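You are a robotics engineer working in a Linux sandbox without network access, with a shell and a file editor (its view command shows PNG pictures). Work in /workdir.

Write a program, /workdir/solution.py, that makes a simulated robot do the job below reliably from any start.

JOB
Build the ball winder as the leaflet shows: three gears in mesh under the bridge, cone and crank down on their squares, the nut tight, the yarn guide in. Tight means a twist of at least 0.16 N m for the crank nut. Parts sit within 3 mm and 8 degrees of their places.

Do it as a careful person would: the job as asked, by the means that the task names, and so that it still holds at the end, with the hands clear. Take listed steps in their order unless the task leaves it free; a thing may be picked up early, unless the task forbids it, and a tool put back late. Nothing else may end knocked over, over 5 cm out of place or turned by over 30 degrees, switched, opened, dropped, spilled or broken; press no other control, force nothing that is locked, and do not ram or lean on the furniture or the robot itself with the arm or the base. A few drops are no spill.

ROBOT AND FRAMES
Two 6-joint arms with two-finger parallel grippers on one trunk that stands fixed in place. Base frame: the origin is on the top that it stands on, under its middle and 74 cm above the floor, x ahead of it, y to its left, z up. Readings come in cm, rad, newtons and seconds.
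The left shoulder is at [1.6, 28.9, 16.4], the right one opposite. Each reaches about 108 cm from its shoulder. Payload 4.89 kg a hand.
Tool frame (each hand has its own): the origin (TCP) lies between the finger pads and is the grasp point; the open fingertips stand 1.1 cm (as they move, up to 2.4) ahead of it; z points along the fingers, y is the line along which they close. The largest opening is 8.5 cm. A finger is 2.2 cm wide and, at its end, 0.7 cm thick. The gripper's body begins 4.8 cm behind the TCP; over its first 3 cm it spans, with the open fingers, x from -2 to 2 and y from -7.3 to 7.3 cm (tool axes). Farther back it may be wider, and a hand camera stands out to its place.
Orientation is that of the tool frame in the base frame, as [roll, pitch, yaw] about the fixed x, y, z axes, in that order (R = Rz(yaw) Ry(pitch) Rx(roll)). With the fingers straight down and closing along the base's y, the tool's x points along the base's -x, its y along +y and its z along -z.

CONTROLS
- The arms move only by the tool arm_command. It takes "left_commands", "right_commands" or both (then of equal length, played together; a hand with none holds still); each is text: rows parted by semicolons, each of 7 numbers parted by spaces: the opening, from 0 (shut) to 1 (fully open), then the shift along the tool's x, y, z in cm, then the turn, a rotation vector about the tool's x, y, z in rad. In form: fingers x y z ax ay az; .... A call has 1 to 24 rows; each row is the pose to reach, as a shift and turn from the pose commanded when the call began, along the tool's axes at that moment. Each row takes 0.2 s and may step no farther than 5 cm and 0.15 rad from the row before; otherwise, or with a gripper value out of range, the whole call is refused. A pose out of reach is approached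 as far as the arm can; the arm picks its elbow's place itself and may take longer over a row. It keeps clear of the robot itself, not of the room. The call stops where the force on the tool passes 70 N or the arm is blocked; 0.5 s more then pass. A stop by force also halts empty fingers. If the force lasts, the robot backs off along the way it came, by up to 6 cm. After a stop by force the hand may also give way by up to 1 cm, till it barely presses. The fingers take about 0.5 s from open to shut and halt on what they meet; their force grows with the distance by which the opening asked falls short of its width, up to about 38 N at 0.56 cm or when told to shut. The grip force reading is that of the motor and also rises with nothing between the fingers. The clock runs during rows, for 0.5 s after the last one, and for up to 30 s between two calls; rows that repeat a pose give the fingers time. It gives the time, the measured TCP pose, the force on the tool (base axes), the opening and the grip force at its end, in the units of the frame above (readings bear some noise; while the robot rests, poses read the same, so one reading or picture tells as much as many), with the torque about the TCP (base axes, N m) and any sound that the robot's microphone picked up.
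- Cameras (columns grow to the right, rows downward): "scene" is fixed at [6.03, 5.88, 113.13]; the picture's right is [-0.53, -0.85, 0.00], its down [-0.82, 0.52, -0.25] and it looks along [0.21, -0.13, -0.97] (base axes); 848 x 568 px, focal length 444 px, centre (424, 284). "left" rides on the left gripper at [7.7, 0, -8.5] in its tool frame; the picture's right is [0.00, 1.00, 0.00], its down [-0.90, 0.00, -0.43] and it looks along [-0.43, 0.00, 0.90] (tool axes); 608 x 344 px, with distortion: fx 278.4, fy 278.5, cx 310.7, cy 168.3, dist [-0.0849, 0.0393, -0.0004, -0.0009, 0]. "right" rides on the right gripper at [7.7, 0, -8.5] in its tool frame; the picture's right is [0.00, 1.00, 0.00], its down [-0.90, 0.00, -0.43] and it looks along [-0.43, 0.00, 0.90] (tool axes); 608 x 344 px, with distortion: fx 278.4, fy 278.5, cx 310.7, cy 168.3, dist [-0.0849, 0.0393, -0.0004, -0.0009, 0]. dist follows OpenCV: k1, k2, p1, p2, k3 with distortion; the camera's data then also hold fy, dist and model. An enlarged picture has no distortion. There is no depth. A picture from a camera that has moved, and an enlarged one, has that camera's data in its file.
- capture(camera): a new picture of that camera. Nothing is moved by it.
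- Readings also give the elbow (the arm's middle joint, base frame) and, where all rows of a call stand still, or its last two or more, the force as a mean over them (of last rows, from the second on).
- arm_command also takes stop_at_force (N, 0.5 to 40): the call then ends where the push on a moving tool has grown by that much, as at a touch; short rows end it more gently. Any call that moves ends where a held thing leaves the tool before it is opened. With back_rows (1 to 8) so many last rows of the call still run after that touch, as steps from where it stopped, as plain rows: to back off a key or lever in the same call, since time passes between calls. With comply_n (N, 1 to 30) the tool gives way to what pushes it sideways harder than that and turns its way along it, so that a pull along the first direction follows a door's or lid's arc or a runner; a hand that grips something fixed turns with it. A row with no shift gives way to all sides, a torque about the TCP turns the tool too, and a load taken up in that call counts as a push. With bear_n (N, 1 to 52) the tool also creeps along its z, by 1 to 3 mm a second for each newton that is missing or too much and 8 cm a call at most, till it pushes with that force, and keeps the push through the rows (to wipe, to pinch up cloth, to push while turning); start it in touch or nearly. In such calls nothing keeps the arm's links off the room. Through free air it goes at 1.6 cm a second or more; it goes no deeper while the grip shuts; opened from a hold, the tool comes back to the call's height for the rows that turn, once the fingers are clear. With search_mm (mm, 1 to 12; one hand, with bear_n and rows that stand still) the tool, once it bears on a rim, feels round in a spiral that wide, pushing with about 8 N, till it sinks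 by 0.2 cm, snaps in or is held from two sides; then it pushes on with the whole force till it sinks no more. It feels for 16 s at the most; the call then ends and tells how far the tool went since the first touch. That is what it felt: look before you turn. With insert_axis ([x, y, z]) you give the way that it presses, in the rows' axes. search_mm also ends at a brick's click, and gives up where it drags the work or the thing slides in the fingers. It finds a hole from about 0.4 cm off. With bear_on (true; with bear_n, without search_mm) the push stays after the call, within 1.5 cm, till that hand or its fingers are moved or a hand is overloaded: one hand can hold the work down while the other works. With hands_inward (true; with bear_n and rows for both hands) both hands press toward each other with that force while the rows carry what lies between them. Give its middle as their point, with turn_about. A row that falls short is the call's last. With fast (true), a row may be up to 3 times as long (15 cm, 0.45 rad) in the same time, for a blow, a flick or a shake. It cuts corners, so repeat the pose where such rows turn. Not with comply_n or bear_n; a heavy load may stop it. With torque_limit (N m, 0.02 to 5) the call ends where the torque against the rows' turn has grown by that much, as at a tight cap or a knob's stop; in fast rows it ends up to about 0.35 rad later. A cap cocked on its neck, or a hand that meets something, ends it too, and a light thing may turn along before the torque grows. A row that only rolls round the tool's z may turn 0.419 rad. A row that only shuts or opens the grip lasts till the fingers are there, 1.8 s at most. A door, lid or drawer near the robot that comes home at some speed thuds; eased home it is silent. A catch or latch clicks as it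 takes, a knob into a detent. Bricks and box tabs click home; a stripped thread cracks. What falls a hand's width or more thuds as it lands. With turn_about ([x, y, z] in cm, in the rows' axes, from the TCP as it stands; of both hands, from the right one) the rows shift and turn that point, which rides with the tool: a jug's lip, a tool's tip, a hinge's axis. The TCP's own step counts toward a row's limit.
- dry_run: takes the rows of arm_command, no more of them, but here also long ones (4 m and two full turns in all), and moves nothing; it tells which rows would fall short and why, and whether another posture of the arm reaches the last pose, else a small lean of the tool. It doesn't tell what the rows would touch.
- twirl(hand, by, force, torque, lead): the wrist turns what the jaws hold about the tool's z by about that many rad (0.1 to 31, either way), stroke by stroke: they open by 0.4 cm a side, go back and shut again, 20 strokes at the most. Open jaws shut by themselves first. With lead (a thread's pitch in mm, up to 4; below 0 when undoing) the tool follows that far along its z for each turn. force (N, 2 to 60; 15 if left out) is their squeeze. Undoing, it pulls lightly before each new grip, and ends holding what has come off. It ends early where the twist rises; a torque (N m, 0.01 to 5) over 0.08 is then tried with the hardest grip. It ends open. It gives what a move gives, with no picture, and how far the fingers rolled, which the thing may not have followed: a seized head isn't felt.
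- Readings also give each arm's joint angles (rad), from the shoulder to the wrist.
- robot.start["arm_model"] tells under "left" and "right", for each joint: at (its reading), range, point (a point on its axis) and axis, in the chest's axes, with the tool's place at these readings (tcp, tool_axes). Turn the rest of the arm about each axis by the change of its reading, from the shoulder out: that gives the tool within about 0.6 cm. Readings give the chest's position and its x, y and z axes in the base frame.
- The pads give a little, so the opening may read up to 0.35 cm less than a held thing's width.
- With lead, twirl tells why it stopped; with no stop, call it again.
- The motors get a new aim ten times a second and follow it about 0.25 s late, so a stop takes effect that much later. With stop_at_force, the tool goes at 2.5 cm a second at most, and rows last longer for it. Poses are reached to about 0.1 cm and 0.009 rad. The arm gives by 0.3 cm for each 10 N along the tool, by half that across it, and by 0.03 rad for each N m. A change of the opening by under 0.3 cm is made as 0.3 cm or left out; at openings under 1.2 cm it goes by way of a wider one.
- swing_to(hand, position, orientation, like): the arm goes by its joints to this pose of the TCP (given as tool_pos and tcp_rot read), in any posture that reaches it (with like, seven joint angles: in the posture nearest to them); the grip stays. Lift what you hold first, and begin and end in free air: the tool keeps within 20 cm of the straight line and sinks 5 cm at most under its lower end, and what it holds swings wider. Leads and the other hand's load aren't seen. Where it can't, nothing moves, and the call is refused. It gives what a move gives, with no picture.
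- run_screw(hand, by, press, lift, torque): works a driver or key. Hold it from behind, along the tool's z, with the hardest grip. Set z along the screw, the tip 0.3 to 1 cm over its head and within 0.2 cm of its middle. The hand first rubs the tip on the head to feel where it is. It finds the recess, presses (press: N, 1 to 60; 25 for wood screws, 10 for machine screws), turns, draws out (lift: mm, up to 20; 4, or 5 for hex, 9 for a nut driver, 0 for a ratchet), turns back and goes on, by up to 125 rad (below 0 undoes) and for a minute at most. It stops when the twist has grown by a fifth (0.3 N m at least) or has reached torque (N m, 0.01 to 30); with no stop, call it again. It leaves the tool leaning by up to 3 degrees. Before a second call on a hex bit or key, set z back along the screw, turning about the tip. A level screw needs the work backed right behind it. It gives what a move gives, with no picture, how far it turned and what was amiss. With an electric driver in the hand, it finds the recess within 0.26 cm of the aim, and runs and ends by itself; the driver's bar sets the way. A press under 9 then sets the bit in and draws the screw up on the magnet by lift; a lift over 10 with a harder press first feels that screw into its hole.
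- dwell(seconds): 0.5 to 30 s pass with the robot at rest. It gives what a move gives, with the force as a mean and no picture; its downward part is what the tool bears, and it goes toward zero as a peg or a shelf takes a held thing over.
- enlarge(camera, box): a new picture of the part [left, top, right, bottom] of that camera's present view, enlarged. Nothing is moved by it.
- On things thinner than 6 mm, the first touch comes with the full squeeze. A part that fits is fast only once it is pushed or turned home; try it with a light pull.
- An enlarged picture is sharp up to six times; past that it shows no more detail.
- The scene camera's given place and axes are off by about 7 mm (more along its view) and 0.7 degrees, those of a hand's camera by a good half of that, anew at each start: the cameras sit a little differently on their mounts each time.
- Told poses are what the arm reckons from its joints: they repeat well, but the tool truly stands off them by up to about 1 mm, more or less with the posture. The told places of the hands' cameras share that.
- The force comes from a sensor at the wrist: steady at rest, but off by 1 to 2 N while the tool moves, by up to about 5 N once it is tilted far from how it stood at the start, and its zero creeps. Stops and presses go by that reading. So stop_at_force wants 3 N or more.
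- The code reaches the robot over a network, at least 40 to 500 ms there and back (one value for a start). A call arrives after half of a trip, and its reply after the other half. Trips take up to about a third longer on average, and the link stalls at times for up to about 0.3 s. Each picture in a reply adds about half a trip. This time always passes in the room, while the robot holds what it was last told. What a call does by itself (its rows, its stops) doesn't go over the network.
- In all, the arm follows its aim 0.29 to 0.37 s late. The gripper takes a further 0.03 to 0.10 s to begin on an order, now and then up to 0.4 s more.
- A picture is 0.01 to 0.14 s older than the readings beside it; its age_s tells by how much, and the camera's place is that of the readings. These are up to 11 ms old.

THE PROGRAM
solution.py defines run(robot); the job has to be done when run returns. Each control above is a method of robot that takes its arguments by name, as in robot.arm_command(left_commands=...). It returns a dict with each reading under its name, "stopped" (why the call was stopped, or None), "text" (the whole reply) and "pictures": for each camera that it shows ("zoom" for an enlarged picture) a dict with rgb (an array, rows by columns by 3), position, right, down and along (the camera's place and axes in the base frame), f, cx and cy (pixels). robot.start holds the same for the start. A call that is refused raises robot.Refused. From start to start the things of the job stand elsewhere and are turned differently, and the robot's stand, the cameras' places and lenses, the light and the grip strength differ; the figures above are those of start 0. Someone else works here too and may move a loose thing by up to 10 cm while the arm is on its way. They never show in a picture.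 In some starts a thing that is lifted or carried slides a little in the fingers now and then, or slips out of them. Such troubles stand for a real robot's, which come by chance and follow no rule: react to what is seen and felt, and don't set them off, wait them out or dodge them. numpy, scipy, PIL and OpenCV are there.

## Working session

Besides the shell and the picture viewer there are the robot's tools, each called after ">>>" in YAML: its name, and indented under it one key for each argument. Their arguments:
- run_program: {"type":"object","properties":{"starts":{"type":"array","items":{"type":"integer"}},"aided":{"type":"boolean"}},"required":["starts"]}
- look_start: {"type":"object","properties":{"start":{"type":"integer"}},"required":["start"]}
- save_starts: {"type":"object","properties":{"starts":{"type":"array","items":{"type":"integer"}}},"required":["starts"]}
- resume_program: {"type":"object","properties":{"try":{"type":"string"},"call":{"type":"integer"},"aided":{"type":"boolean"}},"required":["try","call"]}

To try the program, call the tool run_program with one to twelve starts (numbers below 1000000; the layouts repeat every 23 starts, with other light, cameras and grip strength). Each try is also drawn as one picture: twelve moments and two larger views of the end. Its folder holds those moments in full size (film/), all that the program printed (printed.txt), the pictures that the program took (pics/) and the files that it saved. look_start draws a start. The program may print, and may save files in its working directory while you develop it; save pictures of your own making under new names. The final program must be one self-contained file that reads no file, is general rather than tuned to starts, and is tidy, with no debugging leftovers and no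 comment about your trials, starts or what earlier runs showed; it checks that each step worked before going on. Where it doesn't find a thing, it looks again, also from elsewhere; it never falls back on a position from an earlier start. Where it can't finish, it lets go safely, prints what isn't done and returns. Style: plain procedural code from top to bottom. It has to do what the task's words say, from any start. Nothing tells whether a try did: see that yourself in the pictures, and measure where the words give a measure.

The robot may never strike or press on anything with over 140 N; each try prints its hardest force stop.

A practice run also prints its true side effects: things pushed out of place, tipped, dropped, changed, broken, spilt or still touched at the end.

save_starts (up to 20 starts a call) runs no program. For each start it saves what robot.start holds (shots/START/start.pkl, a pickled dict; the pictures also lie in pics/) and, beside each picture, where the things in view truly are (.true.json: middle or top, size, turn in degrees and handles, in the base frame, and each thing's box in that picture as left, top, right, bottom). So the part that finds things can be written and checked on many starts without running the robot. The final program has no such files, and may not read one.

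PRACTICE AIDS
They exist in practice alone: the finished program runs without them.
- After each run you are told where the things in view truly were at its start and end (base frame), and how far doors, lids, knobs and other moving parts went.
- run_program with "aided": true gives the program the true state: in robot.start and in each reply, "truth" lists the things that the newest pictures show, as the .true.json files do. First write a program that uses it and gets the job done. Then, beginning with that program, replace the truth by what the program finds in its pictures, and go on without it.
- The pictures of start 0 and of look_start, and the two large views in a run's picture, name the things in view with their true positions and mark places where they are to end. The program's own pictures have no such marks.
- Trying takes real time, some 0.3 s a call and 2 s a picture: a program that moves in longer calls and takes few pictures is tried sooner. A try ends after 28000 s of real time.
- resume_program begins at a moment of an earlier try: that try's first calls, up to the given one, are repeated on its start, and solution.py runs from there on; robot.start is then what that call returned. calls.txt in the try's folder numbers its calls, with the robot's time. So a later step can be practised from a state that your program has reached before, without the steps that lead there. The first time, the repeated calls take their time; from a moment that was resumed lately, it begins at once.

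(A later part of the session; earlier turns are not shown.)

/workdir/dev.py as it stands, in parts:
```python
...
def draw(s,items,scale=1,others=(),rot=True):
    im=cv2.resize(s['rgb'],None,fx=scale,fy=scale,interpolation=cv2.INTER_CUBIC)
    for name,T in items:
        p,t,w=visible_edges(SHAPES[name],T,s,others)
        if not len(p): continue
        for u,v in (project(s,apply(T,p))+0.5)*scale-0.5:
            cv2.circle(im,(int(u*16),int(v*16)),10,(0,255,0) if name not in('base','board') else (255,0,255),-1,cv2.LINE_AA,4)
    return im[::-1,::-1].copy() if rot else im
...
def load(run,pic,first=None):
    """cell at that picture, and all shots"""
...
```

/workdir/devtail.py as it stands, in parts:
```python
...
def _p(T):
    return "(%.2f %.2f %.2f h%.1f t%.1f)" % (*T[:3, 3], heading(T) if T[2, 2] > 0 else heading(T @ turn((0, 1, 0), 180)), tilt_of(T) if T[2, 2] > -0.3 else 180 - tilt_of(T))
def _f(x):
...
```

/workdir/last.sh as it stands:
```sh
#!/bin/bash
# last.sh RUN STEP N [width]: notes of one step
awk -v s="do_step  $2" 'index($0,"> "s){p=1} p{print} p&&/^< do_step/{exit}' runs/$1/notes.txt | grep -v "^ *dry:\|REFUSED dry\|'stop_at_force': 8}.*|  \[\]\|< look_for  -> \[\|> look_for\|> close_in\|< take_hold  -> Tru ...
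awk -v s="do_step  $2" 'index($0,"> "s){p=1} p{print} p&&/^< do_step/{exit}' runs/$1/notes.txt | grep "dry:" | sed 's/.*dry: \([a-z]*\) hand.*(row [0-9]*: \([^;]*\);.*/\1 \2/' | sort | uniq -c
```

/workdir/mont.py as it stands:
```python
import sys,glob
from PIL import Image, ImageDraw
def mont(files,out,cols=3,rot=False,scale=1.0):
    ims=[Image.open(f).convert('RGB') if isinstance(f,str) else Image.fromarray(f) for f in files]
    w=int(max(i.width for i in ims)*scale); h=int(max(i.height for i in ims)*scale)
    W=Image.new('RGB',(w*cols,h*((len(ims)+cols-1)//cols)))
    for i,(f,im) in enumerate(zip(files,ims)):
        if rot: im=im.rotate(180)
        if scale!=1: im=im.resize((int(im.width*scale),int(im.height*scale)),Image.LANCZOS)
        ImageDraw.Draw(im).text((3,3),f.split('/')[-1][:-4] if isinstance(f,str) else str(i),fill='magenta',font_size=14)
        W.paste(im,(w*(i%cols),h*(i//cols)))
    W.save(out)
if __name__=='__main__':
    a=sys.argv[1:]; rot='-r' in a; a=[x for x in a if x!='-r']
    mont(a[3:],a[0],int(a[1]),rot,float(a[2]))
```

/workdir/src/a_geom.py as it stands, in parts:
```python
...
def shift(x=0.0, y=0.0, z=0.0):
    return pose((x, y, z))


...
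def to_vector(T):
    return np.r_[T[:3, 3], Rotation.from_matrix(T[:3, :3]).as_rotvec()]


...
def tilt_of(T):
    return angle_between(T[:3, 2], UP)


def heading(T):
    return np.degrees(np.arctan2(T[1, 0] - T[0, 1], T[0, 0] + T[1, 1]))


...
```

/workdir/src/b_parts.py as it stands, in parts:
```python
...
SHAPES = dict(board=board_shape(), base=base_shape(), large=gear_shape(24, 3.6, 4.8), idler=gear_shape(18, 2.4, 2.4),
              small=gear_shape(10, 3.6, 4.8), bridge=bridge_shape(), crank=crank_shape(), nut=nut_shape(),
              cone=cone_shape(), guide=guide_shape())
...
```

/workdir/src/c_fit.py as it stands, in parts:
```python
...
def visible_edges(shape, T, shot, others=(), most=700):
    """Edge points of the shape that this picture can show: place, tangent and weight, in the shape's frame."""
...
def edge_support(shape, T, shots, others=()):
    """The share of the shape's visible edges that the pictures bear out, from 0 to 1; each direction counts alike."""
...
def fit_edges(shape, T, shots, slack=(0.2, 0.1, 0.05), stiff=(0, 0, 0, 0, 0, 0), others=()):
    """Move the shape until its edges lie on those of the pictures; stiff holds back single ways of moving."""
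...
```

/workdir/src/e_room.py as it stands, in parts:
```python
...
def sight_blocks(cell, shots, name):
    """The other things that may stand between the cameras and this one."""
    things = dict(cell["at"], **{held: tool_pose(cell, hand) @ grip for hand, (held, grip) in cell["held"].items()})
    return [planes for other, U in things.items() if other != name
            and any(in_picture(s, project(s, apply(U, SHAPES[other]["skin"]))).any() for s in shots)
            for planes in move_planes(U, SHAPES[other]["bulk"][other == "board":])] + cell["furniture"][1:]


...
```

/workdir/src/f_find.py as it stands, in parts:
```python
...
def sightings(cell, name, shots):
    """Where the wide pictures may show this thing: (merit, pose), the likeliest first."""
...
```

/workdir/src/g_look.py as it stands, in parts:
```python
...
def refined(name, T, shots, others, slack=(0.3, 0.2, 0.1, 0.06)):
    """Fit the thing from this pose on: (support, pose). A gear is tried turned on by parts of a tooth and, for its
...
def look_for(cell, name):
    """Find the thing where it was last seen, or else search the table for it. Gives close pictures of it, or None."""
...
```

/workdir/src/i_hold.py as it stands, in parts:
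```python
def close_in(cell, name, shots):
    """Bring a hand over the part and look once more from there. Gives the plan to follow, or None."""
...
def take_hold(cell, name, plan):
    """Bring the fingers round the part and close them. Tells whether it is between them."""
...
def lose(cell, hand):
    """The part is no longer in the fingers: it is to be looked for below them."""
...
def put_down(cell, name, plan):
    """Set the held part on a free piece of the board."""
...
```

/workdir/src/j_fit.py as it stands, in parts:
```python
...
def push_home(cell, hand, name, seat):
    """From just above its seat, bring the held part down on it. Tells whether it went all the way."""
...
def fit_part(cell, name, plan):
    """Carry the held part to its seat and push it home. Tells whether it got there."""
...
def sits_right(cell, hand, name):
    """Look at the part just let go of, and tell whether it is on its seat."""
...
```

View /workdir/runs/025_start44/film.png

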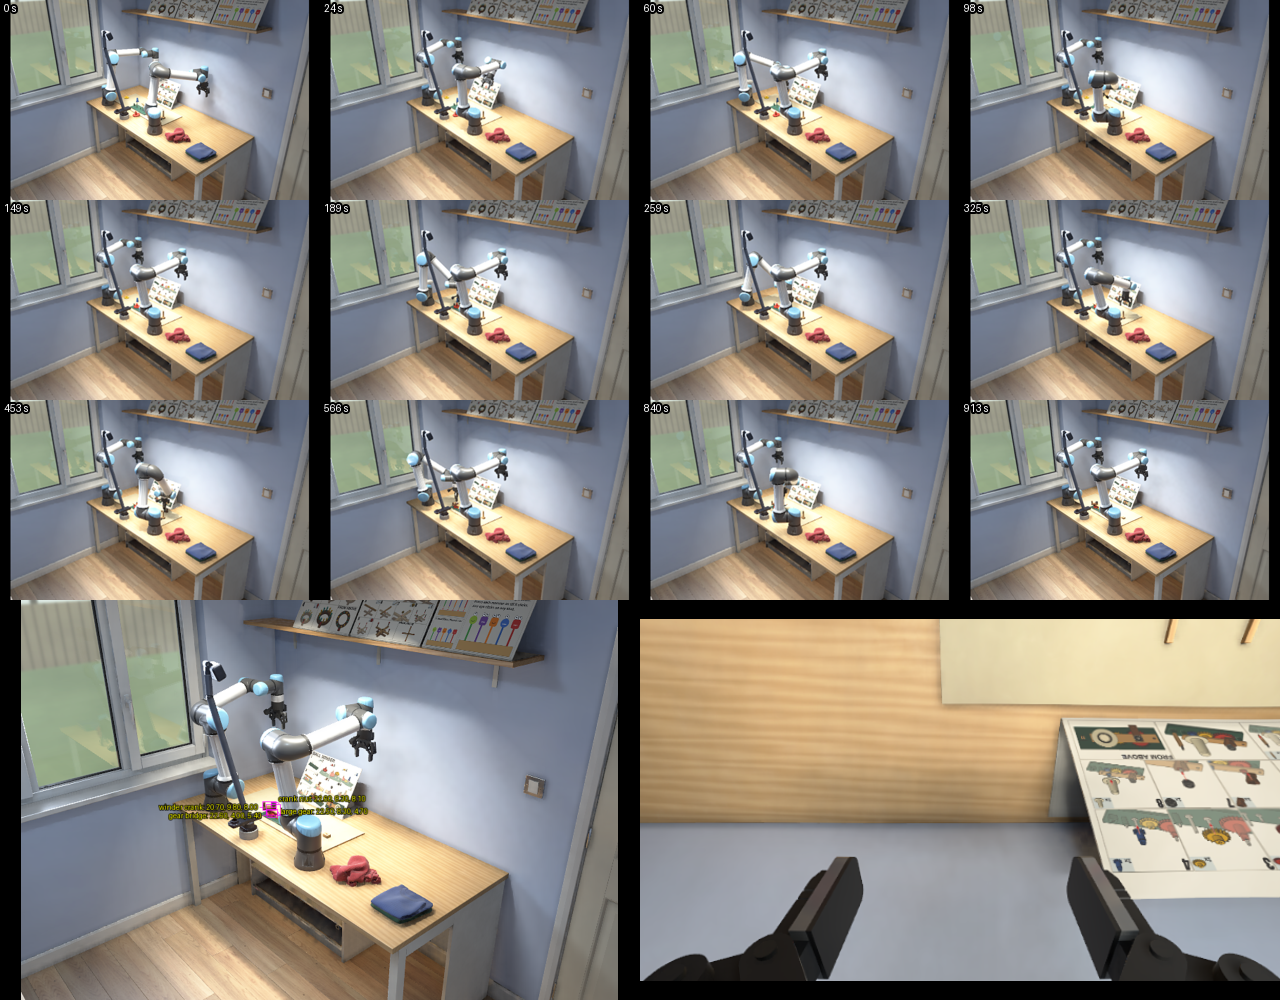

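>>> run_program:
  starts: [31,32,35,36,38,40,42,45,47,51,53,55]
  aided: true

```text
start 31: the program ran to its end; ended at 593 s after 309 calls; force stops 0; side effects: none; picture: runs/026_start31/film.png
truly, at the start (base frame, cm): large gear middle [29.8, 29.0, 3.3], turned -148.0 degrees; idler gear middle [43.8, 25.5, 2.1], turned 45.0 degrees; small gear middle [48.8, 2.2, 3.3], turned 123.0 degrees; gear bridge middle [39.2, -3.0, 2.2], turned -90.0 degrees; winding cone middle [42.2, -23.0, 4.9], turned 177.0 degrees; winder crank middle [30.1, -42.6, 3.1], turned -55.0 degrees; yarn guide middle [33.7, -34.0, 6.5], turned -90.0 degrees; ball winder leaflet middle [63.5, -3.0, 13.3], turned -90.0 degrees; winder project board middle [35.7, -3.0, 1.4], turned -90.0 degrees
truly, at the end (base frame, cm): large gear middle [27.6, 3.2, 4.7], turned -180.0 degrees; small gear middle [27.6, -7.4, 4.7], turned 89.0 degrees; gear bridge middle [27.6, -1.2, 5.4], turned -89.0 degrees; winding cone middle [27.6, -7.4, 9.9], turned -179.0 degrees; winder crank middle [25.2, 3.2, 8.0], turned -180.0 degrees; yarn guide middle [27.7, -14.2, 7.7], turned 1.0 degrees; crank nut middle [27.6, 3.2, 8.1], turned -122.0 degrees
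The winder is built.
cpu 63 s, pictures 64

start 32: the program ran to its end; ended at 756 s after 343 calls; force stops 0; side effects: none; picture: runs/026_start32/film.png
truly, at the start (base frame, cm): large gear middle [22.2, 34.4, 3.3], turned -3.0 degrees; idler gear middle [31.1, 34.8, 2.1], turned 3.0 degrees; small gear middle [41.0, 13.5, 3.3], turned -144.0 degrees; gear bridge middle [34.2, 2.0, 2.2], turned -90.0 degrees; winding cone middle [37.9, -18.8, 4.9], turned 110.0 degrees; winder crank middle [25.2, -18.0, 3.1], turned 21.0 degrees; yarn guide middle [28.7, -29.0, 6.5], turned -90.0 degrees; crank nut middle [15.3, -30.1, 1.9], turned 1.0 degrees; ball winder leaflet middle [58.5, 2.0, 13.3], turned -90.0 degrees; winder project board middle [30.7, 2.0, 1.4], turned -90.0 degrees; winder base middle [22.7, 2.0, 4.7], turned -90.0 degrees
truly, at the end (base frame, cm): large gear middle [22.7, 8.2, 4.7], turned 0.0 degrees; idler gear middle [22.7, 1.8, 3.5], turned 0.0 degrees; small gear middle [22.7, -2.4, 4.7], turned -159.0 degrees; gear bridge middle [22.7, 3.8, 5.4], turned -90.0 degrees; winding cone middle [22.7, -2.4, 9.9], turned 111.0 degrees; winder crank middle [20.3, 8.2, 8.0], turned 180.0 degrees; yarn guide middle [22.7, -9.2, 7.7], turned 1.0 degrees; crank nut middle [22.7, 8.2, 8.1], turned -34.0 degrees
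The winder is built.
cpu 75 s, pictures 71

start 35: the program ran to its end; ended at 511 s after 286 calls; force stops 0; side effects: none; picture: runs/026_start35/film.png
truly, at the start (base frame, cm): large gear middle [21.1, 37.8, 3.3], turned -163.0 degrees; idler gear middle [30.7, 35.6, 2.1], turned 104.0 degrees; small gear middle [35.9, 23.9, 3.3], turned 47.0 degrees; gear bridge middle [34.2, 2.0, 2.2], turned -90.0 degrees; winding cone middle [40.5, -16.9, 4.9], turned -99.0 degrees; winder crank middle [22.7, -41.0, 2.5], turned -175.0 degrees; yarn guide middle [28.7, -29.0, 6.5], turned -90.0 degrees; crank nut middle [24.2, -31.3, 1.9], turned -45.0 degrees; ball winder leaflet middle [58.5, 2.0, 13.3], turned -90.0 degrees; winder project board middle [30.7, 2.0, 1.4], turned -90.0 degrees
truly, at the end (base frame, cm): large gear middle [22.7, 8.2, 4.7], turned 180.0 degrees; idler gear middle [22.7, 1.8, 3.5], turned 40.0 degrees; small gear middle [22.7, -2.4, 4.7], turned 19.0 degrees; gear bridge middle [22.7, 3.8, 5.4], turned -90.0 degrees; winding cone middle [40.5, -16.9, 4.9], turned -99.0 degrees; winder crank middle [20.3, 8.2, 8.0], turned 180.0 degrees; yarn guide middle [28.7, -29.0, 6.5], turned -90.0 degrees; crank nut middle [24.2, -31.3, 1.9], turned -45.0 degrees
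Not done: nut, cone, guide
cpu 113 s, pictures 57

start 36: the program ran to its end; ended at 645 s after 290 calls; force stops 0; side effects: none; picture: runs/026_start36/film.png
truly, at the start (base frame, cm): large gear middle [21.3, 25.0, 3.3], turned 175.0 degrees; idler gear middle [34.4, 30.8, 2.1], turned 71.0 degrees; small gear middle [36.6, 17.8, 3.3], turned -23.0 degrees; gear bridge middle [39.2, -2.9, 2.2], turned -90.0 degrees; winding cone middle [42.2, -24.9, 4.9], turned 146.0 degrees; winder crank middle [15.8, -27.2, 2.2], turned 47.0 degrees; yarn guide middle [33.7, -34.0, 6.5], turned -90.0 degrees; crank nut middle [22.8, -34.4, 1.9], turned -29.0 degrees; ball winder leaflet middle [63.0, -4.9, 13.3], turned -90.0 degrees; winder project board middle [35.7, -3.0, 1.4], turned -90.0 degrees
truly, at the end (base frame, cm): large gear middle [27.6, 3.3, 4.7], turned -180.0 degrees; idler gear middle [27.6, -3.1, 3.5], turned 22.0 degrees; gear bridge middle [27.6, -1.1, 5.4], turned -90.0 degrees; winding cone middle [27.6, -7.4, 9.9], turned 117.0 degrees; winder crank middle [25.2, 3.3, 8.0], turned -180.0 degrees; yarn guide middle [27.7, -14.1, 7.7], turned 0.0 degrees; crank nut middle [27.6, 3.3, 8.1], turned 79.0 degrees
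The winder is built.
cpu 58 s, pictures 61

start 38: the program ran to its end; ended at 615 s after 314 calls; force stops 0; side effects: none; picture: runs/026_start38/film.png
truly, at the start (base frame, cm): large gear middle [20.6, 35.2, 3.3], turned -163.0 degrees; idler gear middle [36.5, 34.4, 2.1], turned -137.0 degrees; small gear middle [30.6, 18.9, 3.3], turned -162.0 degrees; gear bridge middle [34.2, 2.0, 2.2], turned -90.0 degrees; winding cone middle [35.5, -18.8, 4.9], turned -135.0 degrees; winder crank middle [18.7, -25.4, 3.6], turned -131.0 degrees; yarn guide middle [28.7, -29.0, 6.5], turned -90.0 degrees; crank nut middle [19.8, -34.9, 1.9], turned 35.0 degrees; ball winder leaflet middle [58.5, 2.0, 13.3], turned -90.0 degrees; winder project board middle [30.7, 2.0, 1.4], turned -90.0 degrees
truly, at the end (base frame, cm): large gear middle [22.7, 8.2, 4.7], turned 180.0 degrees; idler gear middle [22.7, 1.8, 3.5], turned 160.0 degrees; gear bridge middle [22.7, 3.8, 5.4], turned -90.0 degrees; winding cone middle [22.7, -2.4, 9.9], turned -105.0 degrees; winder crank middle [20.4, 8.1, 8.0], turned 179.0 degrees; yarn guide middle [22.7, -9.3, 7.7], turned 1.0 degrees; crank nut middle [22.7, 8.2, 8.1], turned 125.0 degrees
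The winder is built.
cpu 67 s, pictures 66

start 40: the program ran to its end; ended at 574 s after 289 calls; force stops 0; side effects: none; picture: runs/026_start40/film.png
truly, at the start (base frame, cm): large gear middle [20.4, 33.7, 3.3], turned -139.0 degrees; idler gear middle [35.2, 27.0, 2.1], turned 98.0 degrees; small gear middle [31.9, 17.9, 3.3], turned -87.0 degrees; gear bridge middle [34.2, 2.0, 2.2], turned -90.0 degrees; winding cone middle [35.6, -20.1, 4.9], turned -152.0 degrees; winder crank middle [9.9, -20.1, 2.2], turned -67.0 degrees; yarn guide middle [28.7, -29.0, 6.5], turned -90.0 degrees; crank nut middle [25.9, -37.4, 1.9], turned 85.0 degrees; ball winder leaflet middle [58.5, 2.0, 13.3], turned -90.0 degrees; winder project board middle [30.7, 2.0, 1.4], turned -90.0 degrees
truly, at the end (base frame, cm): large gear middle [22.5, 8.2, 4.7], turned -89.0 degrees; idler gear middle [22.6, 1.9, 3.5], turned 60.0 degrees; gear bridge middle [22.5, 3.9, 5.4], turned -89.0 degrees; winding cone middle [22.6, -2.3, 9.9], turned -128.0 degrees; winder crank middle [20.1, 8.2, 8.0], turned -180.0 degrees; yarn guide middle [22.7, -9.1, 7.7], turned 1.0 degrees; crank nut middle [22.5, 8.3, 8.1], turned 102.0 degrees
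The winder is built.
cpu 58 s, pictures 61

start 42: the program ran to its end; ended at 723 s after 410 calls; force stops 0; side effects: none; picture: runs/026_start42/film.png
truly, at the start (base frame, cm): large gear middle [20.7, 37.9, 3.3], turned -131.0 degrees; idler gear middle [31.6, 31.6, 2.1], turned 17.0 degrees; small gear middle [41.5, 13.1, 3.3], turned -95.0 degrees; gear bridge middle [34.2, 2.0, 2.2], turned -90.0 degrees; winding cone middle [35.0, -17.6, 4.9], turned -97.0 degrees; winder crank middle [20.0, -19.8, 3.4], turned 2.0 degrees; yarn guide middle [28.7, -29.0, 6.5], turned -90.0 degrees; crank nut middle [23.6, -28.3, 1.9], turned 56.0 degrees; ball winder leaflet middle [58.5, 2.0, 13.3], turned -90.0 degrees; winder project board middle [30.7, 2.0, 1.4], turned -90.0 degrees
truly, at the end (base frame, cm): large gear middle [22.5, 8.3, 4.7], turned 160.0 degrees; idler gear middle [22.6, 2.0, 3.5], turned -9.0 degrees; small gear middle [22.6, -2.3, 4.7], turned 174.0 degrees; gear bridge middle [22.6, 3.9, 5.4], turned -90.0 degrees; winding cone middle [22.6, -2.3, 9.9], turned -98.0 degrees; winder crank middle [20.3, 9.1, 8.0], turned 161.0 degrees; yarn guide middle [22.7, -9.1, 7.7], turned 1.0 degrees; crank nut middle [22.5, 8.3, 8.1], turned -123.0 degrees
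The winder is built.
cpu 100 s, pictures 78

start 45: the program ran to its end; ended at 716 s after 314 calls; force stops 0; side effects: none; picture: runs/026_start45/film.png
truly, at the start (base frame, cm): large gear middle [16.0, 25.0, 2.9], turned -30.0 degrees; idler gear middle [36.8, 30.0, 2.1], turned 37.0 degrees; small gear middle [40.7, 13.5, 3.3], turned -34.0 degrees; gear bridge middle [39.2, -3.0, 2.2], turned -90.0 degrees; winding cone middle [33.7, -24.0, 4.9], turned -90.0 degrees; winder crank middle [18.0, -28.5, 2.8], turned -20.0 degrees; yarn guide middle [33.7, -34.0, 6.5], turned -90.0 degrees; crank nut middle [28.6, -41.4, 1.9], turned -66.0 degrees; ball winder leaflet middle [63.5, -3.0, 13.3], turned -90.0 degrees; winder project board middle [35.7, -3.0, 1.4], turned -90.0 degrees; winder base middle [27.7, -3.0, 4.7], turned -90.0 degrees
truly, at the end (base frame, cm): large gear middle [27.6, 3.3, 4.7], turned 0.0 degrees; idler gear middle [27.6, -3.1, 3.5], turned 0.0 degrees; small gear middle [27.6, -7.3, 4.7], turned -89.0 degrees; gear bridge middle [27.6, -1.0, 5.4], turned -90.0 degrees; winding cone middle [27.6, -7.3, 9.9], turned -91.0 degrees; winder crank middle [25.2, 3.2, 8.0], turned -180.0 degrees; yarn guide middle [27.7, -14.1, 7.7], turned 1.0 degrees; crank nut middle [27.5, 3.3, 8.1], turned -12.0 degrees
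The winder is built.
cpu 82 s, pictures 66

start 47: the program ran to its end; ended at 734 s after 379 calls; force stops 0; side effects: none; picture: runs/026_start47/film.png
truly, at the start (base frame, cm): large gear middle [23.3, 23.1, 3.3], turned -158.0 degrees; idler gear middle [34.2, 34.5, 2.1], turned -52.0 degrees; small gear middle [40.3, 3.4, 3.3], turned -161.0 degrees; gear bridge middle [34.2, -3.0, 2.2], turned -90.0 degrees; winding cone middle [33.6, -21.2, 4.9], turned -78.0 degrees; yarn guide middle [28.7, -34.0, 6.5], turned -90.0 degrees; crank nut middle [23.7, -32.0, 1.9], turned 77.0 degrees; ball winder leaflet middle [58.5, -3.0, 13.3], turned -90.0 degrees; winder project board middle [30.7, -3.0, 1.4], turned -90.0 degrees; winder base middle [22.7, -3.0, 4.7], turned -90.0 degrees
truly, at the end (base frame, cm): gear bridge middle [22.6, -1.0, 5.4], turned -90.0 degrees; winding cone middle [22.6, -7.3, 9.9], turned -50.0 degrees; yarn guide middle [22.7, -14.1, 7.7], turned 0.0 degrees
The winder is built.
cpu 72 s, pictures 74

start 51: the program ran to its end; ended at 712 s after 359 calls; force stops 0; side effects: none; picture: runs/026_start51/film.png
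truly, at the start (base frame, cm): large gear middle [20.1, 37.1, 3.3], turned 142.0 degrees; idler gear middle [32.3, 38.7, 2.1], turned -126.0 degrees; small gear middle [33.6, 17.4, 3.3], turned -118.0 degrees; gear bridge middle [34.2, 2.0, 2.2], turned -90.0 degrees; winding cone middle [37.8, -15.8, 4.9], turned -95.0 degrees; yarn guide middle [28.7, -29.0, 6.5], turned -90.0 degrees; crank nut middle [24.9, -28.7, 1.9], turned -117.0 degrees; ball winder leaflet middle [58.1, 0.6, 13.3], turned -89.0 degrees; winder project board middle [30.7, 2.0, 1.4], turned -90.0 degrees
truly, at the end (base frame, cm): gear bridge middle [22.6, 3.9, 5.4], turned -89.0 degrees; winding cone middle [22.7, -2.3, 9.9], turned -76.0 degrees; yarn guide middle [22.7, -9.1, 7.7], turned 1.0 degrees; crank nut middle [22.6, 8.3, 8.1], turned -11.0 degrees
The winder is built.
cpu 90 s, pictures 74

start 53: the program ran to its end; ended at 635 s after 327 calls; force stops 0; side effects: none; picture: runs/026_start53/film.png
truly, at the start (base frame, cm): large gear middle [21.9, 17.6, 3.3], turned -96.0 degrees; idler gear middle [34.7, 34.3, 2.1], turned -95.0 degrees; small gear middle [44.5, 15.9, 3.3], turned 3.0 degrees; gear bridge middle [39.2, -3.0, 2.2], turned -90.0 degrees; winding cone middle [37.0, -25.0, 4.9], turned -13.0 degrees; winder crank middle [27.2, -39.5, 3.1], turned 12.0 degrees; yarn guide middle [33.7, -34.0, 6.5], turned -90.0 degrees; ball winder leaflet middle [63.2, -7.6, 13.3], turned -90.0 degrees; winder project board middle [35.7, -3.0, 1.4], turned -90.0 degrees; winder base middle [27.7, -3.0, 4.7], turned -90.0 degrees
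truly, at the end (base frame, cm): large gear middle [27.6, 3.2, 4.7], turned -127.0 degrees; idler gear middle [27.7, -3.2, 3.5], turned -87.0 degrees; small gear middle [27.7, -7.5, 4.7], turned -155.0 degrees; gear bridge middle [27.7, -1.2, 5.4], turned -90.0 degrees; winding cone middle [27.7, -7.5, 9.9], turned 22.0 degrees; winder crank middle [25.7, 4.5, 8.0], turned 144.0 degrees; yarn guide middle [27.7, -14.3, 7.7], turned 0.0 degrees; crank nut middle [27.6, 3.1, 8.1], turned 168.0 degrees
The winder is built.
cpu 67 s, pictures 66

start 55: the program ran to its end; ended at 699 s after 328 calls; force stops 0; side effects: none; picture: runs/026_start55/film.png
truly, at the start (base frame, cm): large gear middle [22.2, 34.4, 3.3], turned -3.0 degrees; idler gear middle [31.1, 34.8, 2.1], turned 3.0 degrees; small gear middle [41.0, 13.5, 3.3], turned -144.0 degrees; gear bridge middle [34.2, 2.0, 2.2], turned -90.0 degrees; winding cone middle [37.9, -18.8, 4.9], turned 110.0 degrees; winder crank middle [25.2, -18.0, 3.1], turned 21.0 degrees; yarn guide middle [28.7, -29.0, 6.5], turned -90.0 degrees; crank nut middle [15.3, -30.1, 1.9], turned 1.0 degrees; ball winder leaflet middle [58.5, 2.0, 13.3], turned -90.0 degrees; winder project board middle [30.7, 2.0, 1.4], turned -90.0 degrees; winder base middle [22.7, 2.0, 4.7], turned -90.0 degrees
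truly, at the end (base frame, cm): large gear middle [22.7, 8.2, 4.7], turned 0.0 degrees; idler gear middle [22.7, 1.9, 3.5], turned -60.0 degrees; small gear middle [22.7, -2.4, 4.7], turned -165.0 degrees; gear bridge middle [22.7, 3.9, 5.4], turned -90.0 degrees; winding cone middle [22.6, -2.4, 9.9], turned 104.0 degrees; winder crank middle [20.3, 8.2, 8.0], turned 180.0 degrees; yarn guide middle [22.7, -9.2, 7.7], turned 1.0 degrees; crank nut middle [22.6, 8.2, 8.1], turned -34.0 degrees
The winder is built.
cpu 63 s, pictures 72
```

```bash
cd /workdir && ./last.sh 026_start35 nut 60 260; cat > ev.sh <<'EOF'
#!/bin/bash
# ev.sh RUN: events per start
for d in runs/$1_start*; do echo -n "${d#runs/}: "; grep -E "^> do_step|< put_down|< lose|take_hold  -> False|fit_part  -> False|push_home  -> False|sits_right  -> False|twist_on_nut  ->|close_in  -> None|look_for  -> None|= sightings.*pic[0-9][0-9]|Traceback|search_mm" $d/notes.txt | sed -E 's/^> do_step +([a-z]{2}).*/[\1]/; s/.*put_down.*/pd/; s/.*< lose.*/LOSE/; s/.*take_hold.*/TH!/; s/.*fit_part.*/FIT!/; s/.*push_home.*/PUSH!/; s/.*sits_right.*/SIT!/; s/.*twist_on_nut +-> ([-0-9.]+).*/\1/; s/.*close_in.*/CI!/; s/.*look_for.*/LF!/; s/.*= sightings.*/sv/; s/.*search_mm.*/srch/' | tr '\n' ' ' | sed -E 's/^(sv )*//; s/(\[..\] )+(\[..\] )/\2/g'; echo; done
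EOF
chmod +x ev.sh; ./ev.sh 026
```

```text
> do_step nut #178 t=275
 = locate nut [pic40] (24.25 -31.20 0.90 h11.2 t0.0) -> [0.80 (24.13 -31.33 1.04 h11.0 t0.3)] 
 refined nut [pic40 pic41] 0.43 (24.35 -31.32 0.94 h11.4 t7.1) by [ 0.1 0. -0.1] [ 0.5 -7.04 0.4 ]
 = locate nut [pic40 pic41] (24.13 -31.33 1.04 h11.0 t0.3) -> [0.44 (24.32 -31.32 0.92 h11.2 t6.2)] 
 < close_in -> None (8s)
 = is_seated nut 1.00 -> False off [ -6.13 -39.1 -7. -0.28 -0.04 -0. ] 
 = locate nut [pic42] (24.13 -31.33 1.04 h11.0 t0.3) -> [0.78 (24.12 -31.31 1.04 h11.1 t0.4)] 
 refined nut [pic42 pic43] 0.38 (24.31 -31.32 0.90 h10.9 t6.4) by [ 0.09 -0. -0.14] [-0.15 -6.22 -0.18]
 = locate nut [pic42 pic43] (24.12 -31.31 1.04 h11.1 t0.4) -> [0.38 (24.31 -31.32 0.90 h10.9 t6.5)] 
 < close_in -> None (7s)
 = is_seated nut 1.00 -> False off [ -6.16 -39.07 -7. -0.34 -0.14 0. ] 
 = locate nut [pic44] (24.12 -31.31 1.04 h11.1 t0.4) -> [0.80 (24.13 -31.32 1.04 h10.9 t0.4)] 
 refined nut [pic44 pic45] 0.43 (24.31 -31.33 0.94 h11.4 t6.1) by [ 0.08 -0. -0.11] [-0.39 -5.89 0.43]
 = locate nut [pic44 pic45] (24.13 -31.32 1.04 h10.9 t0.4) -> [0.43 (24.31 -31.33 0.94 h11.2 t6.1)] 
 < close_in -> None (7s)
 = is_seated nut 1.00 -> False off [ -6.06 -39.1 -7. -0.36 -0.13 -0. ] 
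 = locate nut [pic46] (24.13 -31.32 1.04 h10.9 t0.4) -> [0.79 (24.12 -31.34 1.06 h11.1 t0.4)] 
 refined nut [pic46 pic47] 0.44 (24.31 -31.30 0.90 h11.3 t5.9) by [ 0.09 0.02 -0.17] [ 1.48 -5.7 0.24]
 refined nut [pic46 pic47 pic48] 0.35 (24.32 -31.29 0.88 h11.2 t5.9) by [ 0.01 -0. -0.01] [ 0.31 0.07 -0.06]
 = locate nut [pic46 pic47 pic48] (24.31 -31.30 0.90 h11.3 t5.9) -> [0.35 (24.32 -31.29 0.88 h11.2 t5.9)] (4s)
 < close_in -> None (13s)
 = is_seated nut 1.00 -> False off [ -6.14 -39.07 -7.14 -0.02 -5.89 -0. ] 
 = locate nut [pic49] (24.31 -31.30 0.90 h11.3 t5.9) -> [0.80 (24.12 -31.34 1.03 h11.1 t0.3)] 
 refined nut [pic49 pic50] 0.44 (24.29 -31.34 0.88 h11.3 t5.5) by [ 0.08 -0. -0.15] [ 0.1 -5.41 0.2 ]
 = locate nut [pic49 pic50] (24.12 -31.34 1.03 h11.1 t0.3) -> [0.44 (24.29 -31.33 0.89 h11.2 t5.6)] 
 < close_in -> None (7s)
 = is_seated nut 1.00 -> False off [ -6.18 -39.09 -7.01 -0.34 -0.01 -0. ] 
 = locate nut [pic51] (24.12 -31.34 1.03 h11.1 t0.3) -> [0.79 (24.13 -31.35 1.05 h11.1 t0.3)] 
 refined nut [pic51 pic52] 0.47 (24.31 -31.34 0.89 h11.2 t5.8) by [ 0.08 0. -0.16] [ 0.53 -5.58 0.17]
 = locate nut [pic51 pic52] (24.13 -31.35 1.05 h11.1 t0.3) -> [0.47 (24.31 -31.33 0.90 h11.2 t5.9)] 
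 < close_in -> None (5s)
 = is_seated nut 1.00 -> False off [ -6.14 -39.11 -6.99 -0.3 -0.16 0. ] 
 = locate nut [pic53] (24.13 -31.35 1.05 h11.1 t0.3) -> [0.79 (24.14 -31.32 1.03 h11.0 t0.3)] 
 refined nut [pic53 pic54] 0.44 (24.32 -31.33 0.92 h11.1 t6.1) by [ 0.08 -0. -0.11] [-0.23 -5.96 0.09]
 = locate nut [pic53 pic54] (24.14 -31.32 1.03 h11.0 t0.3) -> [0.44 (24.32 -31.33 0.92 h11.0 t6.1)] 
 < close_in -> None (7s)
 = is_seated nut 1.00 -> False off [ -6.09 -39.09 -7.01 -0.32 -0.01 -0. ] 
 = locate nut [pic55] (24.14 -31.32 1.03 h11.0 t0.3) -> [0.78 (24.14 -31.33 1.04 h11.1 t0.3)] 
 refined nut [pic55 pic56] 0.41 (24.32 -31.33 0.89 h10.9 t6.2) by [ 0.08 -0. -0.16] [-0.29 -6.01 -0.2 ]
 = locate nut [pic55 pic56] (24.14 -31.33 1.04 h11.1 t0.3) -> [0.41 (24.32 -31.33 0.89 h10.9 t6.2)] 
 < close_in -> None (6s)
 = is_seated nut 1.00 -> False off [ -6.15 -39.09 -6.99 -0.23 -0.13 0. ] 
< do_step -> False (66s)
026_start31: [nu] pd 0.04 0.29 [gu] 
026_start32: [id] TH! sv [nu] pd 0.00 0.29 [gu] 
026_start35: [nu] CI! CI! CI! CI! CI! CI! CI! CI! 
026_start36: [br] srch [nu] 0.39 [gu] 
026_start38: [la] srch PUSH! [nu] pd 0.01 0.28 [gu] 
026_start40: [nu] srch 0.04 0.45 [gu] 
026_start42: [sm] LOSE FIT! sv [cr] pd LOSE FIT! LOSE FIT! [nu] 0.03 0.43 [co] PUSH! [gu] 
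026_start45: [cr] pd [nu] 0.02 0.37 [gu] 
026_start47: [la] CI! sv [nu] 0.48 [co] PUSH! PUSH! PUSH! [gu] 
026_start51: [la] LOSE FIT! sv [cr] pd [nu] pd 0.42 [gu] 
026_start53: [nu] pd srch 0.03 0.46 [co] PUSH! [gu] 
026_start55: [nu] pd srch 0.06 0.37 [gu] 
```

```bash
cd /workdir && cat > t21.py <<'EOF'
from dev import *
run='runs/026_start35'
cell,S,L,PP=load(run,41)
T=cell['at']['nut']; print(to_vector(T), cell['mount']['right'].round(3)[:3,3], S[40]['hand'],S[41]['hand'], S[41]['tool'].round(2))
ims=[]
for k in (40,41,47,48):
    s=S[k]; o=sight_blocks(cell,[s],'nut')
    print(k, s['hand'], edge_support(SHAPES['nut'],T,[s],o), len(visible_edges(SHAPES['nut'],T,s,o)[0]))
    ims.append(draw(s,[('nut',T),('guide',cell['at']['guide'])],1,o))
mont(ims,'v.png',2)
EOF
python3 t21.py
```

```text
[ 24.128 -31.332   1.036  -0.005  -0.001   0.193] [-0.132 -0.409 -0.183] right left [[  0.55   0.83  -0.01  24.11]
 [  0.83  -0.55  -0.   -31.28]
 [ -0.    -0.    -1.     9.97]
 [  0.     0.     0.     1.  ]]
40 right 0.7998120357615848 320
41 left 0.086678325201602 506
47 left 0.10419838185646903 507
48 left 0.0767355656195068 496
```

View /workdir/v.png

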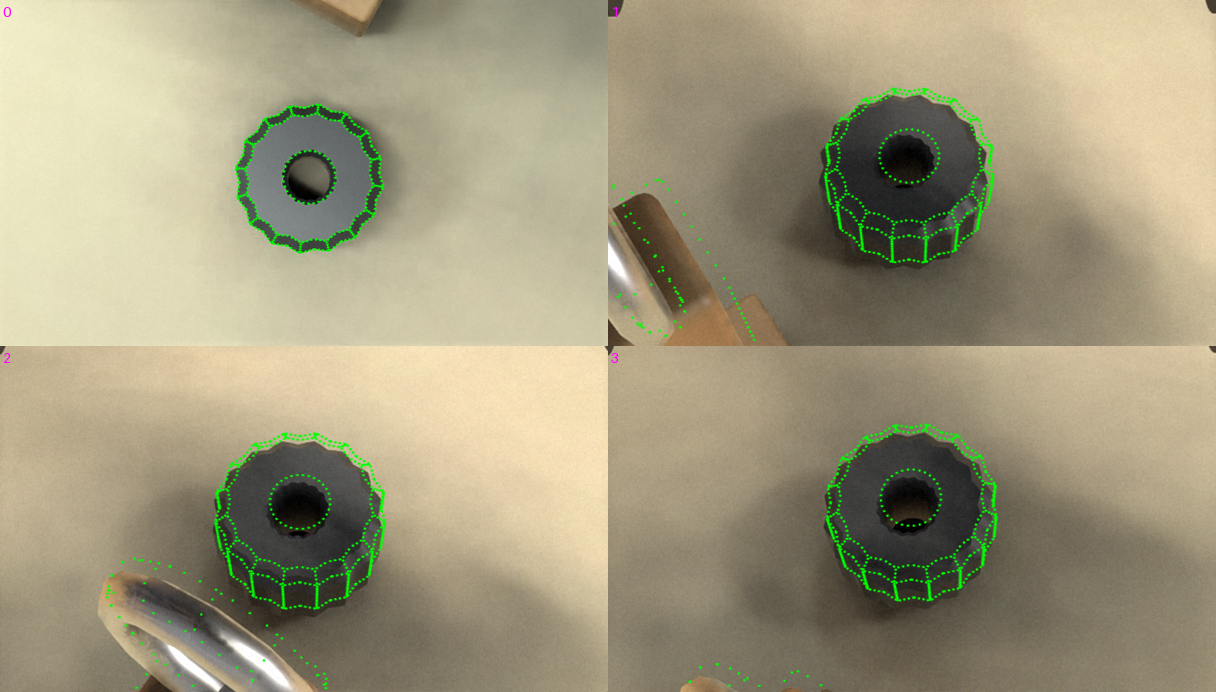

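```bash
cd /workdir && cat > t22.py <<'EOF'
from dev import *
run='runs/026_start35'
cell,S,L,PP=load(run,41)
T=cell['at']['nut']; sh=SHAPES['nut']
def p(T): return "(%.2f %.2f %.2f h%.1f t%.1f)"%(*T[:3,3],heading(T),tilt_of(T))
for k in (41,47,48):
    sh2=[S[40],S[k]]; o=sight_blocks(cell,sh2,'nut')
    s,U=refined('nut',T,[S[k]],o); print(k,'alone',round(s,2),p(U))
    U=fit_edges(sh,T,[S[k]],(0.3,0.2,0.1,0.06),(0,0,0,1e4,1e4,1e4),o); print('  transl',round(edge_support(sh,U,[S[k]],o),2),p(U))
    for dz in (0,-.1,-.2,-.3):
        s,U=refined('nut',shift(0,0,dz)@T,sh2,o); print('  ',dz,round(s,2),p(U),[round(edge_support(sh,U,[x],o),2) for x in sh2])
EOF
python3 t22.py; grep "calibrate\|cal rms" runs/026_start35/notes.txt
```

```text
41 alone 0.53 (24.28 -31.28 1.03 h11.1 t0.2)
  transl 0.53 (24.28 -31.29 1.03 h11.0 t0.3)
   0 0.43 (24.35 -31.32 0.94 h11.4 t7.1) [np.float64(0.65), np.float64(0.23)]
   -0.1 0.43 (24.35 -31.32 0.94 h11.4 t7.1) [np.float64(0.65), np.float64(0.23)]
   -0.2 0.43 (24.35 -31.32 0.94 h11.4 t7.1) [np.float64(0.65), np.float64(0.23)]
   -0.3 0.43 (24.35 -31.32 0.94 h11.4 t7.1) [np.float64(0.64), np.float64(0.23)]
47 alone 0.55 (24.27 -31.28 1.01 h11.0 t0.1)
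  transl 0.55 (24.27 -31.28 1.01 h11.0 t0.3)
   0 0.45 (24.30 -31.30 0.89 h11.3 t5.5) [np.float64(0.62), np.float64(0.33)]
   -0.1 0.45 (24.30 -31.31 0.88 h11.3 t5.3) [np.float64(0.62), np.float64(0.33)]
   -0.2 0.45 (24.29 -31.31 0.88 h11.3 t5.1) [np.float64(0.61), np.float64(0.34)]
   -0.3 0.45 (24.29 -31.31 0.87 h11.3 t5.0) [np.float64(0.61), np.float64(0.34)]
48 alone 0.49 (24.28 -31.29 1.01 h11.0 t0.1)
  transl 0.49 (24.28 -31.29 1.01 h11.0 t0.3)
   0 0.39 (24.33 -31.31 0.86 h11.2 t6.3) [np.float64(0.59), np.float64(0.24)]
   -0.1 0.39 (24.33 -31.33 0.84 h11.4 t6.2) [np.float64(0.58), np.float64(0.25)]
   -0.2 0.4 (24.36 -31.31 0.88 h11.5 t7.2) [np.float64(0.56), np.float64(0.26)]
   -0.3 0.41 (24.35 -31.32 0.87 h11.5 t7.0) [np.float64(0.57), np.float64(0.26)]
cal rms 0.17 ['0.73', '0.80', '0.73']
= calibrate  right -> True [-0.1321, -0.4094, -0.1833, -0.0004, -0.0035, -0.0005] base (22.62 1.96 0.00 h0.2 t0.0) 
cal rms 0.19 ['0.72', '0.80', '0.75']
= calibrate  left -> True [0.0436, -0.0078, 0.1336, -0.0099, 0.0023, 0.0022] base (22.77 2.04 0.00 h0.1 t0.0) 
```

```bash
cd /workdir && ./last.sh 026_start42 small 16 200; ./last.sh 026_start42 crank 60 200;  ./last.sh 026_start51 large 16 200; cat runs/026_start42/printed.txt | tail -5
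```

```text
> do_step small #99 t=138
 = locate small [pic22] (41.55 13.45 0.90 h18.0 t0.0) -> [0.58 (41.51 13.10 0.99 h85.5 t0.2)] 
 refined small [pic22 pic23] 0.58 (41.49 13.10 1.08 h85.4 t0.2) by [-0.02 -0.01 0.08] [-0.02 -0.01 -0.06]
 < close_in -> plan[left direct=True cost=0.1 w=4.0/6.2 G=(0.00 0.00 3.82 h-105.0 t0.0)] (4s)
 #113 t=157 {} [34.22, 4.94, 13.06] F [-0.5, -0.3, 0.5] M [0.02, -0.03, 0.0] w 0.0 | row 5 (left hand): the held thing left the tool; the commanded pose is now []
 > lose left #113 t=157
 < lose -> False 
 < fit_part -> False 
 = locate small [pic24] (34.22 4.94 0.90 h71.0 t0.0) -> [0.00 (34.22 4.94 0.90 h71.0 t0.0)] 
 = sightings small [pic25 pic26 pic27 pic28] -> [[0.32 (39.85 11.20 0.90 h0.0 t0.0)] [0.01 (9.25 -55.25 0.00 h27.0 t0.0)] [0.00 (10.90 -2.70 0.00 h0.0 t0.0)] [0.00 (35.60 -43.50 0.00 h0.0 t0.0)]] 
 = locate small [pic29] (39.85 11.20 0.90 h0.0 t0.0) -> [0.78 (39.87 10.96 1.15 h80.5 t0.1)] 
 refined small [pic29 pic30] 0.67 (39.88 10.97 1.04 h80.5 t0.1) by [ 0. 0. -0.11] [ 0.08 -0.01 -0.04]
 < close_in -> plan[left direct=True cost=0.3 w=4.0/6.2 G=(0.00 0.00 3.82 h-120.0 t0.0)] (4s)
 = follow_base [pic31] -> True (22.67 2.00 0.00 h-0.1 t0.0) sup 0.88 
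 refined small [pic32] 0.59 (22.68 -2.47 8.20 h54.3 t0.7) by [-0.02 -0.02 0. ] [-0.12 0.55 0.27]
 #157 t=207 {comply_n: 2, stop_at_force: 18} [22.68, -2.5, 8.74] F [-1.0, 1.7, 3.2] M [-0.02, 0.03, 0.02] w 2.17 | []
> do_step crank #190 t=251
 = locate crank [pic41] (17.45 -19.35 0.90 h0.0 t0.0) -> [0.72 (17.68 -19.13 1.44 h1.9 t18.4)] 
 refined crank [pic41 pic42] 0.69 (17.66 -19.13 1.42 h1.9 t18.6) by [-0.01 -0.01 -0.04] [0.19 0.38 0.09]
 < close_in -> plan[right direct=False cost=12.0 w=3.4/5.6 G=(5.22 0.18 4.62 h45.0 t10.0)] (3s)
 = is_seated crank -> False off [ -4.88 -27.37 -4.58 18.52 0.52 2.22] 
 > put_down crank plan[right direct=False cost=12.0 w=3.4/5.6 G=(5.22 0.18 4.62 h45.0 t10.0)] #204 t=276
 refined crank [pic43] 0.76 (17.53 -19.12 3.92 h2.8 t19.0) by [-0.08 0.01 -0.03] [0.47 1.14 1.04]
 #209 t=283 {stop_at_force: 5} [44.02, -26.81, 5.59] F [-0.7, -0.7, 2.2] M [0.17, -0.13, -0.01] w 1.57 | row 12 (right hand) []
 < put_down -> None 
 = locate crank [pic44] (40.03 -23.39 0.88 h-42.1 t0.3) -> [0.69 (39.93 -23.40 0.95 h-41.9 t1.2)] 
 refined crank [pic44 pic45] 0.61 (39.93 -23.41 0.99 h-42.2 t0.5) by [0.01 0. 0.04] [-0.53 0.47 -0.28]
 < close_in -> plan[right direct=True cost=2.0 w=4.4/6.6 G=(2.20 0.00 2.70 h0.0 t0.0)] 
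 #225 t=303 {} [40.45, -18.28, 13.34] F [-0.2, -0.8, 0.0] M [0.14, -0.03, 0.02] w 0.0 | row 9 (right hand): the held thing left the tool; the commanded pose is now [heard: thud]
 > lose right #225 t=303
 < lose -> False 
 < fit_part -> False 
 = locate crank [pic46] (38.25 -18.25 0.90 h-0.6 t0.0) -> [0.59 (38.81 -19.83 1.41 h-13.1 t5.2)] 
 refined crank [pic46 pic47] 0.57 (38.82 -19.82 1.45 h-13.1 t5.3) by [0.01 0. 0.04] [ 0.03 0.11 -0. ]
 < close_in -> plan[right direct=True cost=2.0 w=4.4/6.6 G=(2.20 0.00 2.70 h0.0 t0.0)] 
 #240 t=325 {} [28.89, 1.91, 13.17] F [-0.1, -1.2, 0.4] M [0.18, -0.02, 0.01] w 0.0 | row 23 (right hand): the held thing left the tool; the commanded pose is no []
 > lose right #240 t=325
 < lose -> False 
 < fit_part -> False 
 = locate crank [pic48] (30.25 0.19 0.90 h128.7 t0.0) -> [0.48 (31.75 -1.48 1.49 h124.9 t4.1)] (7s)
 refined crank [pic48 pic49] 0.33 (31.79 -1.50 1.49 h125.0 t6.1) by [-0.05 -0. -0.07] [-0.3 -2.38 0.06]
 = locate crank [pic48 pic49] (31.75 -1.48 1.49 h124.9 t4.1) -> [0.64 (32.08 -2.11 1.74 h124.4 t7.3)] (5s)
 refined crank [pic48 pic49 pic50] 0.64 (32.08 -2.11 1.74 h124.4 t7.3) by [ 0. 0. -0.] [-0.09 0.07 -0.02]
 < close_in -> plan[left direct=True cost=2.7 w=4.4/6.6 G=(1.87 0.00 2.86 h180.0 t10.0)] (11s)
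 = follow_base [pic51] -> True (22.76 1.98 0.00 h-0.2 t0.0) sup 0.87 
 refined crank [pic52] 0.57 (22.67 8.23 9.52 h179.6 t0.3) by [-0.02 -0.01 -0.18] [ 0.11 -0.52 -0.05]
 #266 t=376 {comply_n: 2, stop_at_force: 18} [20.97, 8.21, 9.05] F [-2.1, 1.8, 9.9] M [0.01, -0.07, 0.02] w 2.59 | []
 < push_home -> True 
 < fit_part -> True 
 = follow_base [pic53] -> True (22.70 1.96 -0.00 h-0.1 t0.0) sup 0.87 
 refined crank [pic54] 0.49 (22.80 8.14 6.18 h179.7 t2.1) by [-0.09 -0. 0.09] [-1.14 -1.72 0.04]
 = is_seated crank -> True off [-0.09 0.04 0.19 1.21 1.75 -0. ] 
 < sits_right -> True 
< do_step -> True (34s)
> do_step large #48 t=56
 = locate large [pic10] (20.00 37.05 0.90 h5.0 t0.0) -> [0.80 (20.09 37.13 1.02 h52.5 t1.4)] 
 refined large [pic10 pic11] 0.85 (20.10 37.11 1.05 h52.5 t0.0) by [-0.04 0.02 0.03] [-0.91 -1.1 -0.02]
 < close_in -> plan[left direct=True cost=7.1 w=4.0/6.2 G=(0.31 -0.53 4.00 h-60.0 t30.0)] (6s)
 #62 t=94 {} [22.8, 7.67, 13.7] F [3.1, 0.1, 0.4] M [-0.06, 0.37, 0.21] w 0.0 | row 10 (left hand): the held thing left the tool; the commanded pose is now []
 > lose left #62 t=94
 < lose -> False 
 < fit_part -> False 
 = locate large [pic12] (22.49 8.20 0.90 h0.0 t0.0) -> [0.00 (22.49 8.20 0.90 h0.0 t0.0)] (4s)
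 = sightings large [pic13 pic14 pic15 pic16] -> [[0.19 (23.05 16.35 0.90 h10.0 t0.0)] [0.00 (8.15 -60.45 0.00 h0.0 t0.0)] [0.00 (54.65 33.80 0.00 h0.0 t0.0)]] 
 = locate large [pic17] (23.05 16.35 0.90 h10.0 t0.0) -> [0.69 (23.38 16.40 3.24 h54.9 t36.3)] 
 refined large [pic17 pic18] 0.66 (23.40 16.40 3.28 h54.9 t36.2) by [ 0.01 -0. 0.05] [ 0.07 -0.01 0.01]
 < close_in -> plan[left direct=True cost=5.1 w=4.0/6.2 G=(0.05 -0.21 3.93 h-75.0 t10.0)] (4s)
 = is_seated large -> False off [ 8.19 -0.76 0.88 -3.18 36.43 -33.81] 
 #99 t=144 {comply_n: 2, stop_at_force: 25} [24.13, 18.56, 7.96] F [1.5, -1.6, -1.1] M [0.1, 0.2, -0.14] w 2.16 | []
 = follow_base [pic19] -> True (22.68 2.01 0.00 h0.1 t0.0) sup 0.60 
The winder is built.
cpu 100 s, pictures 78
```

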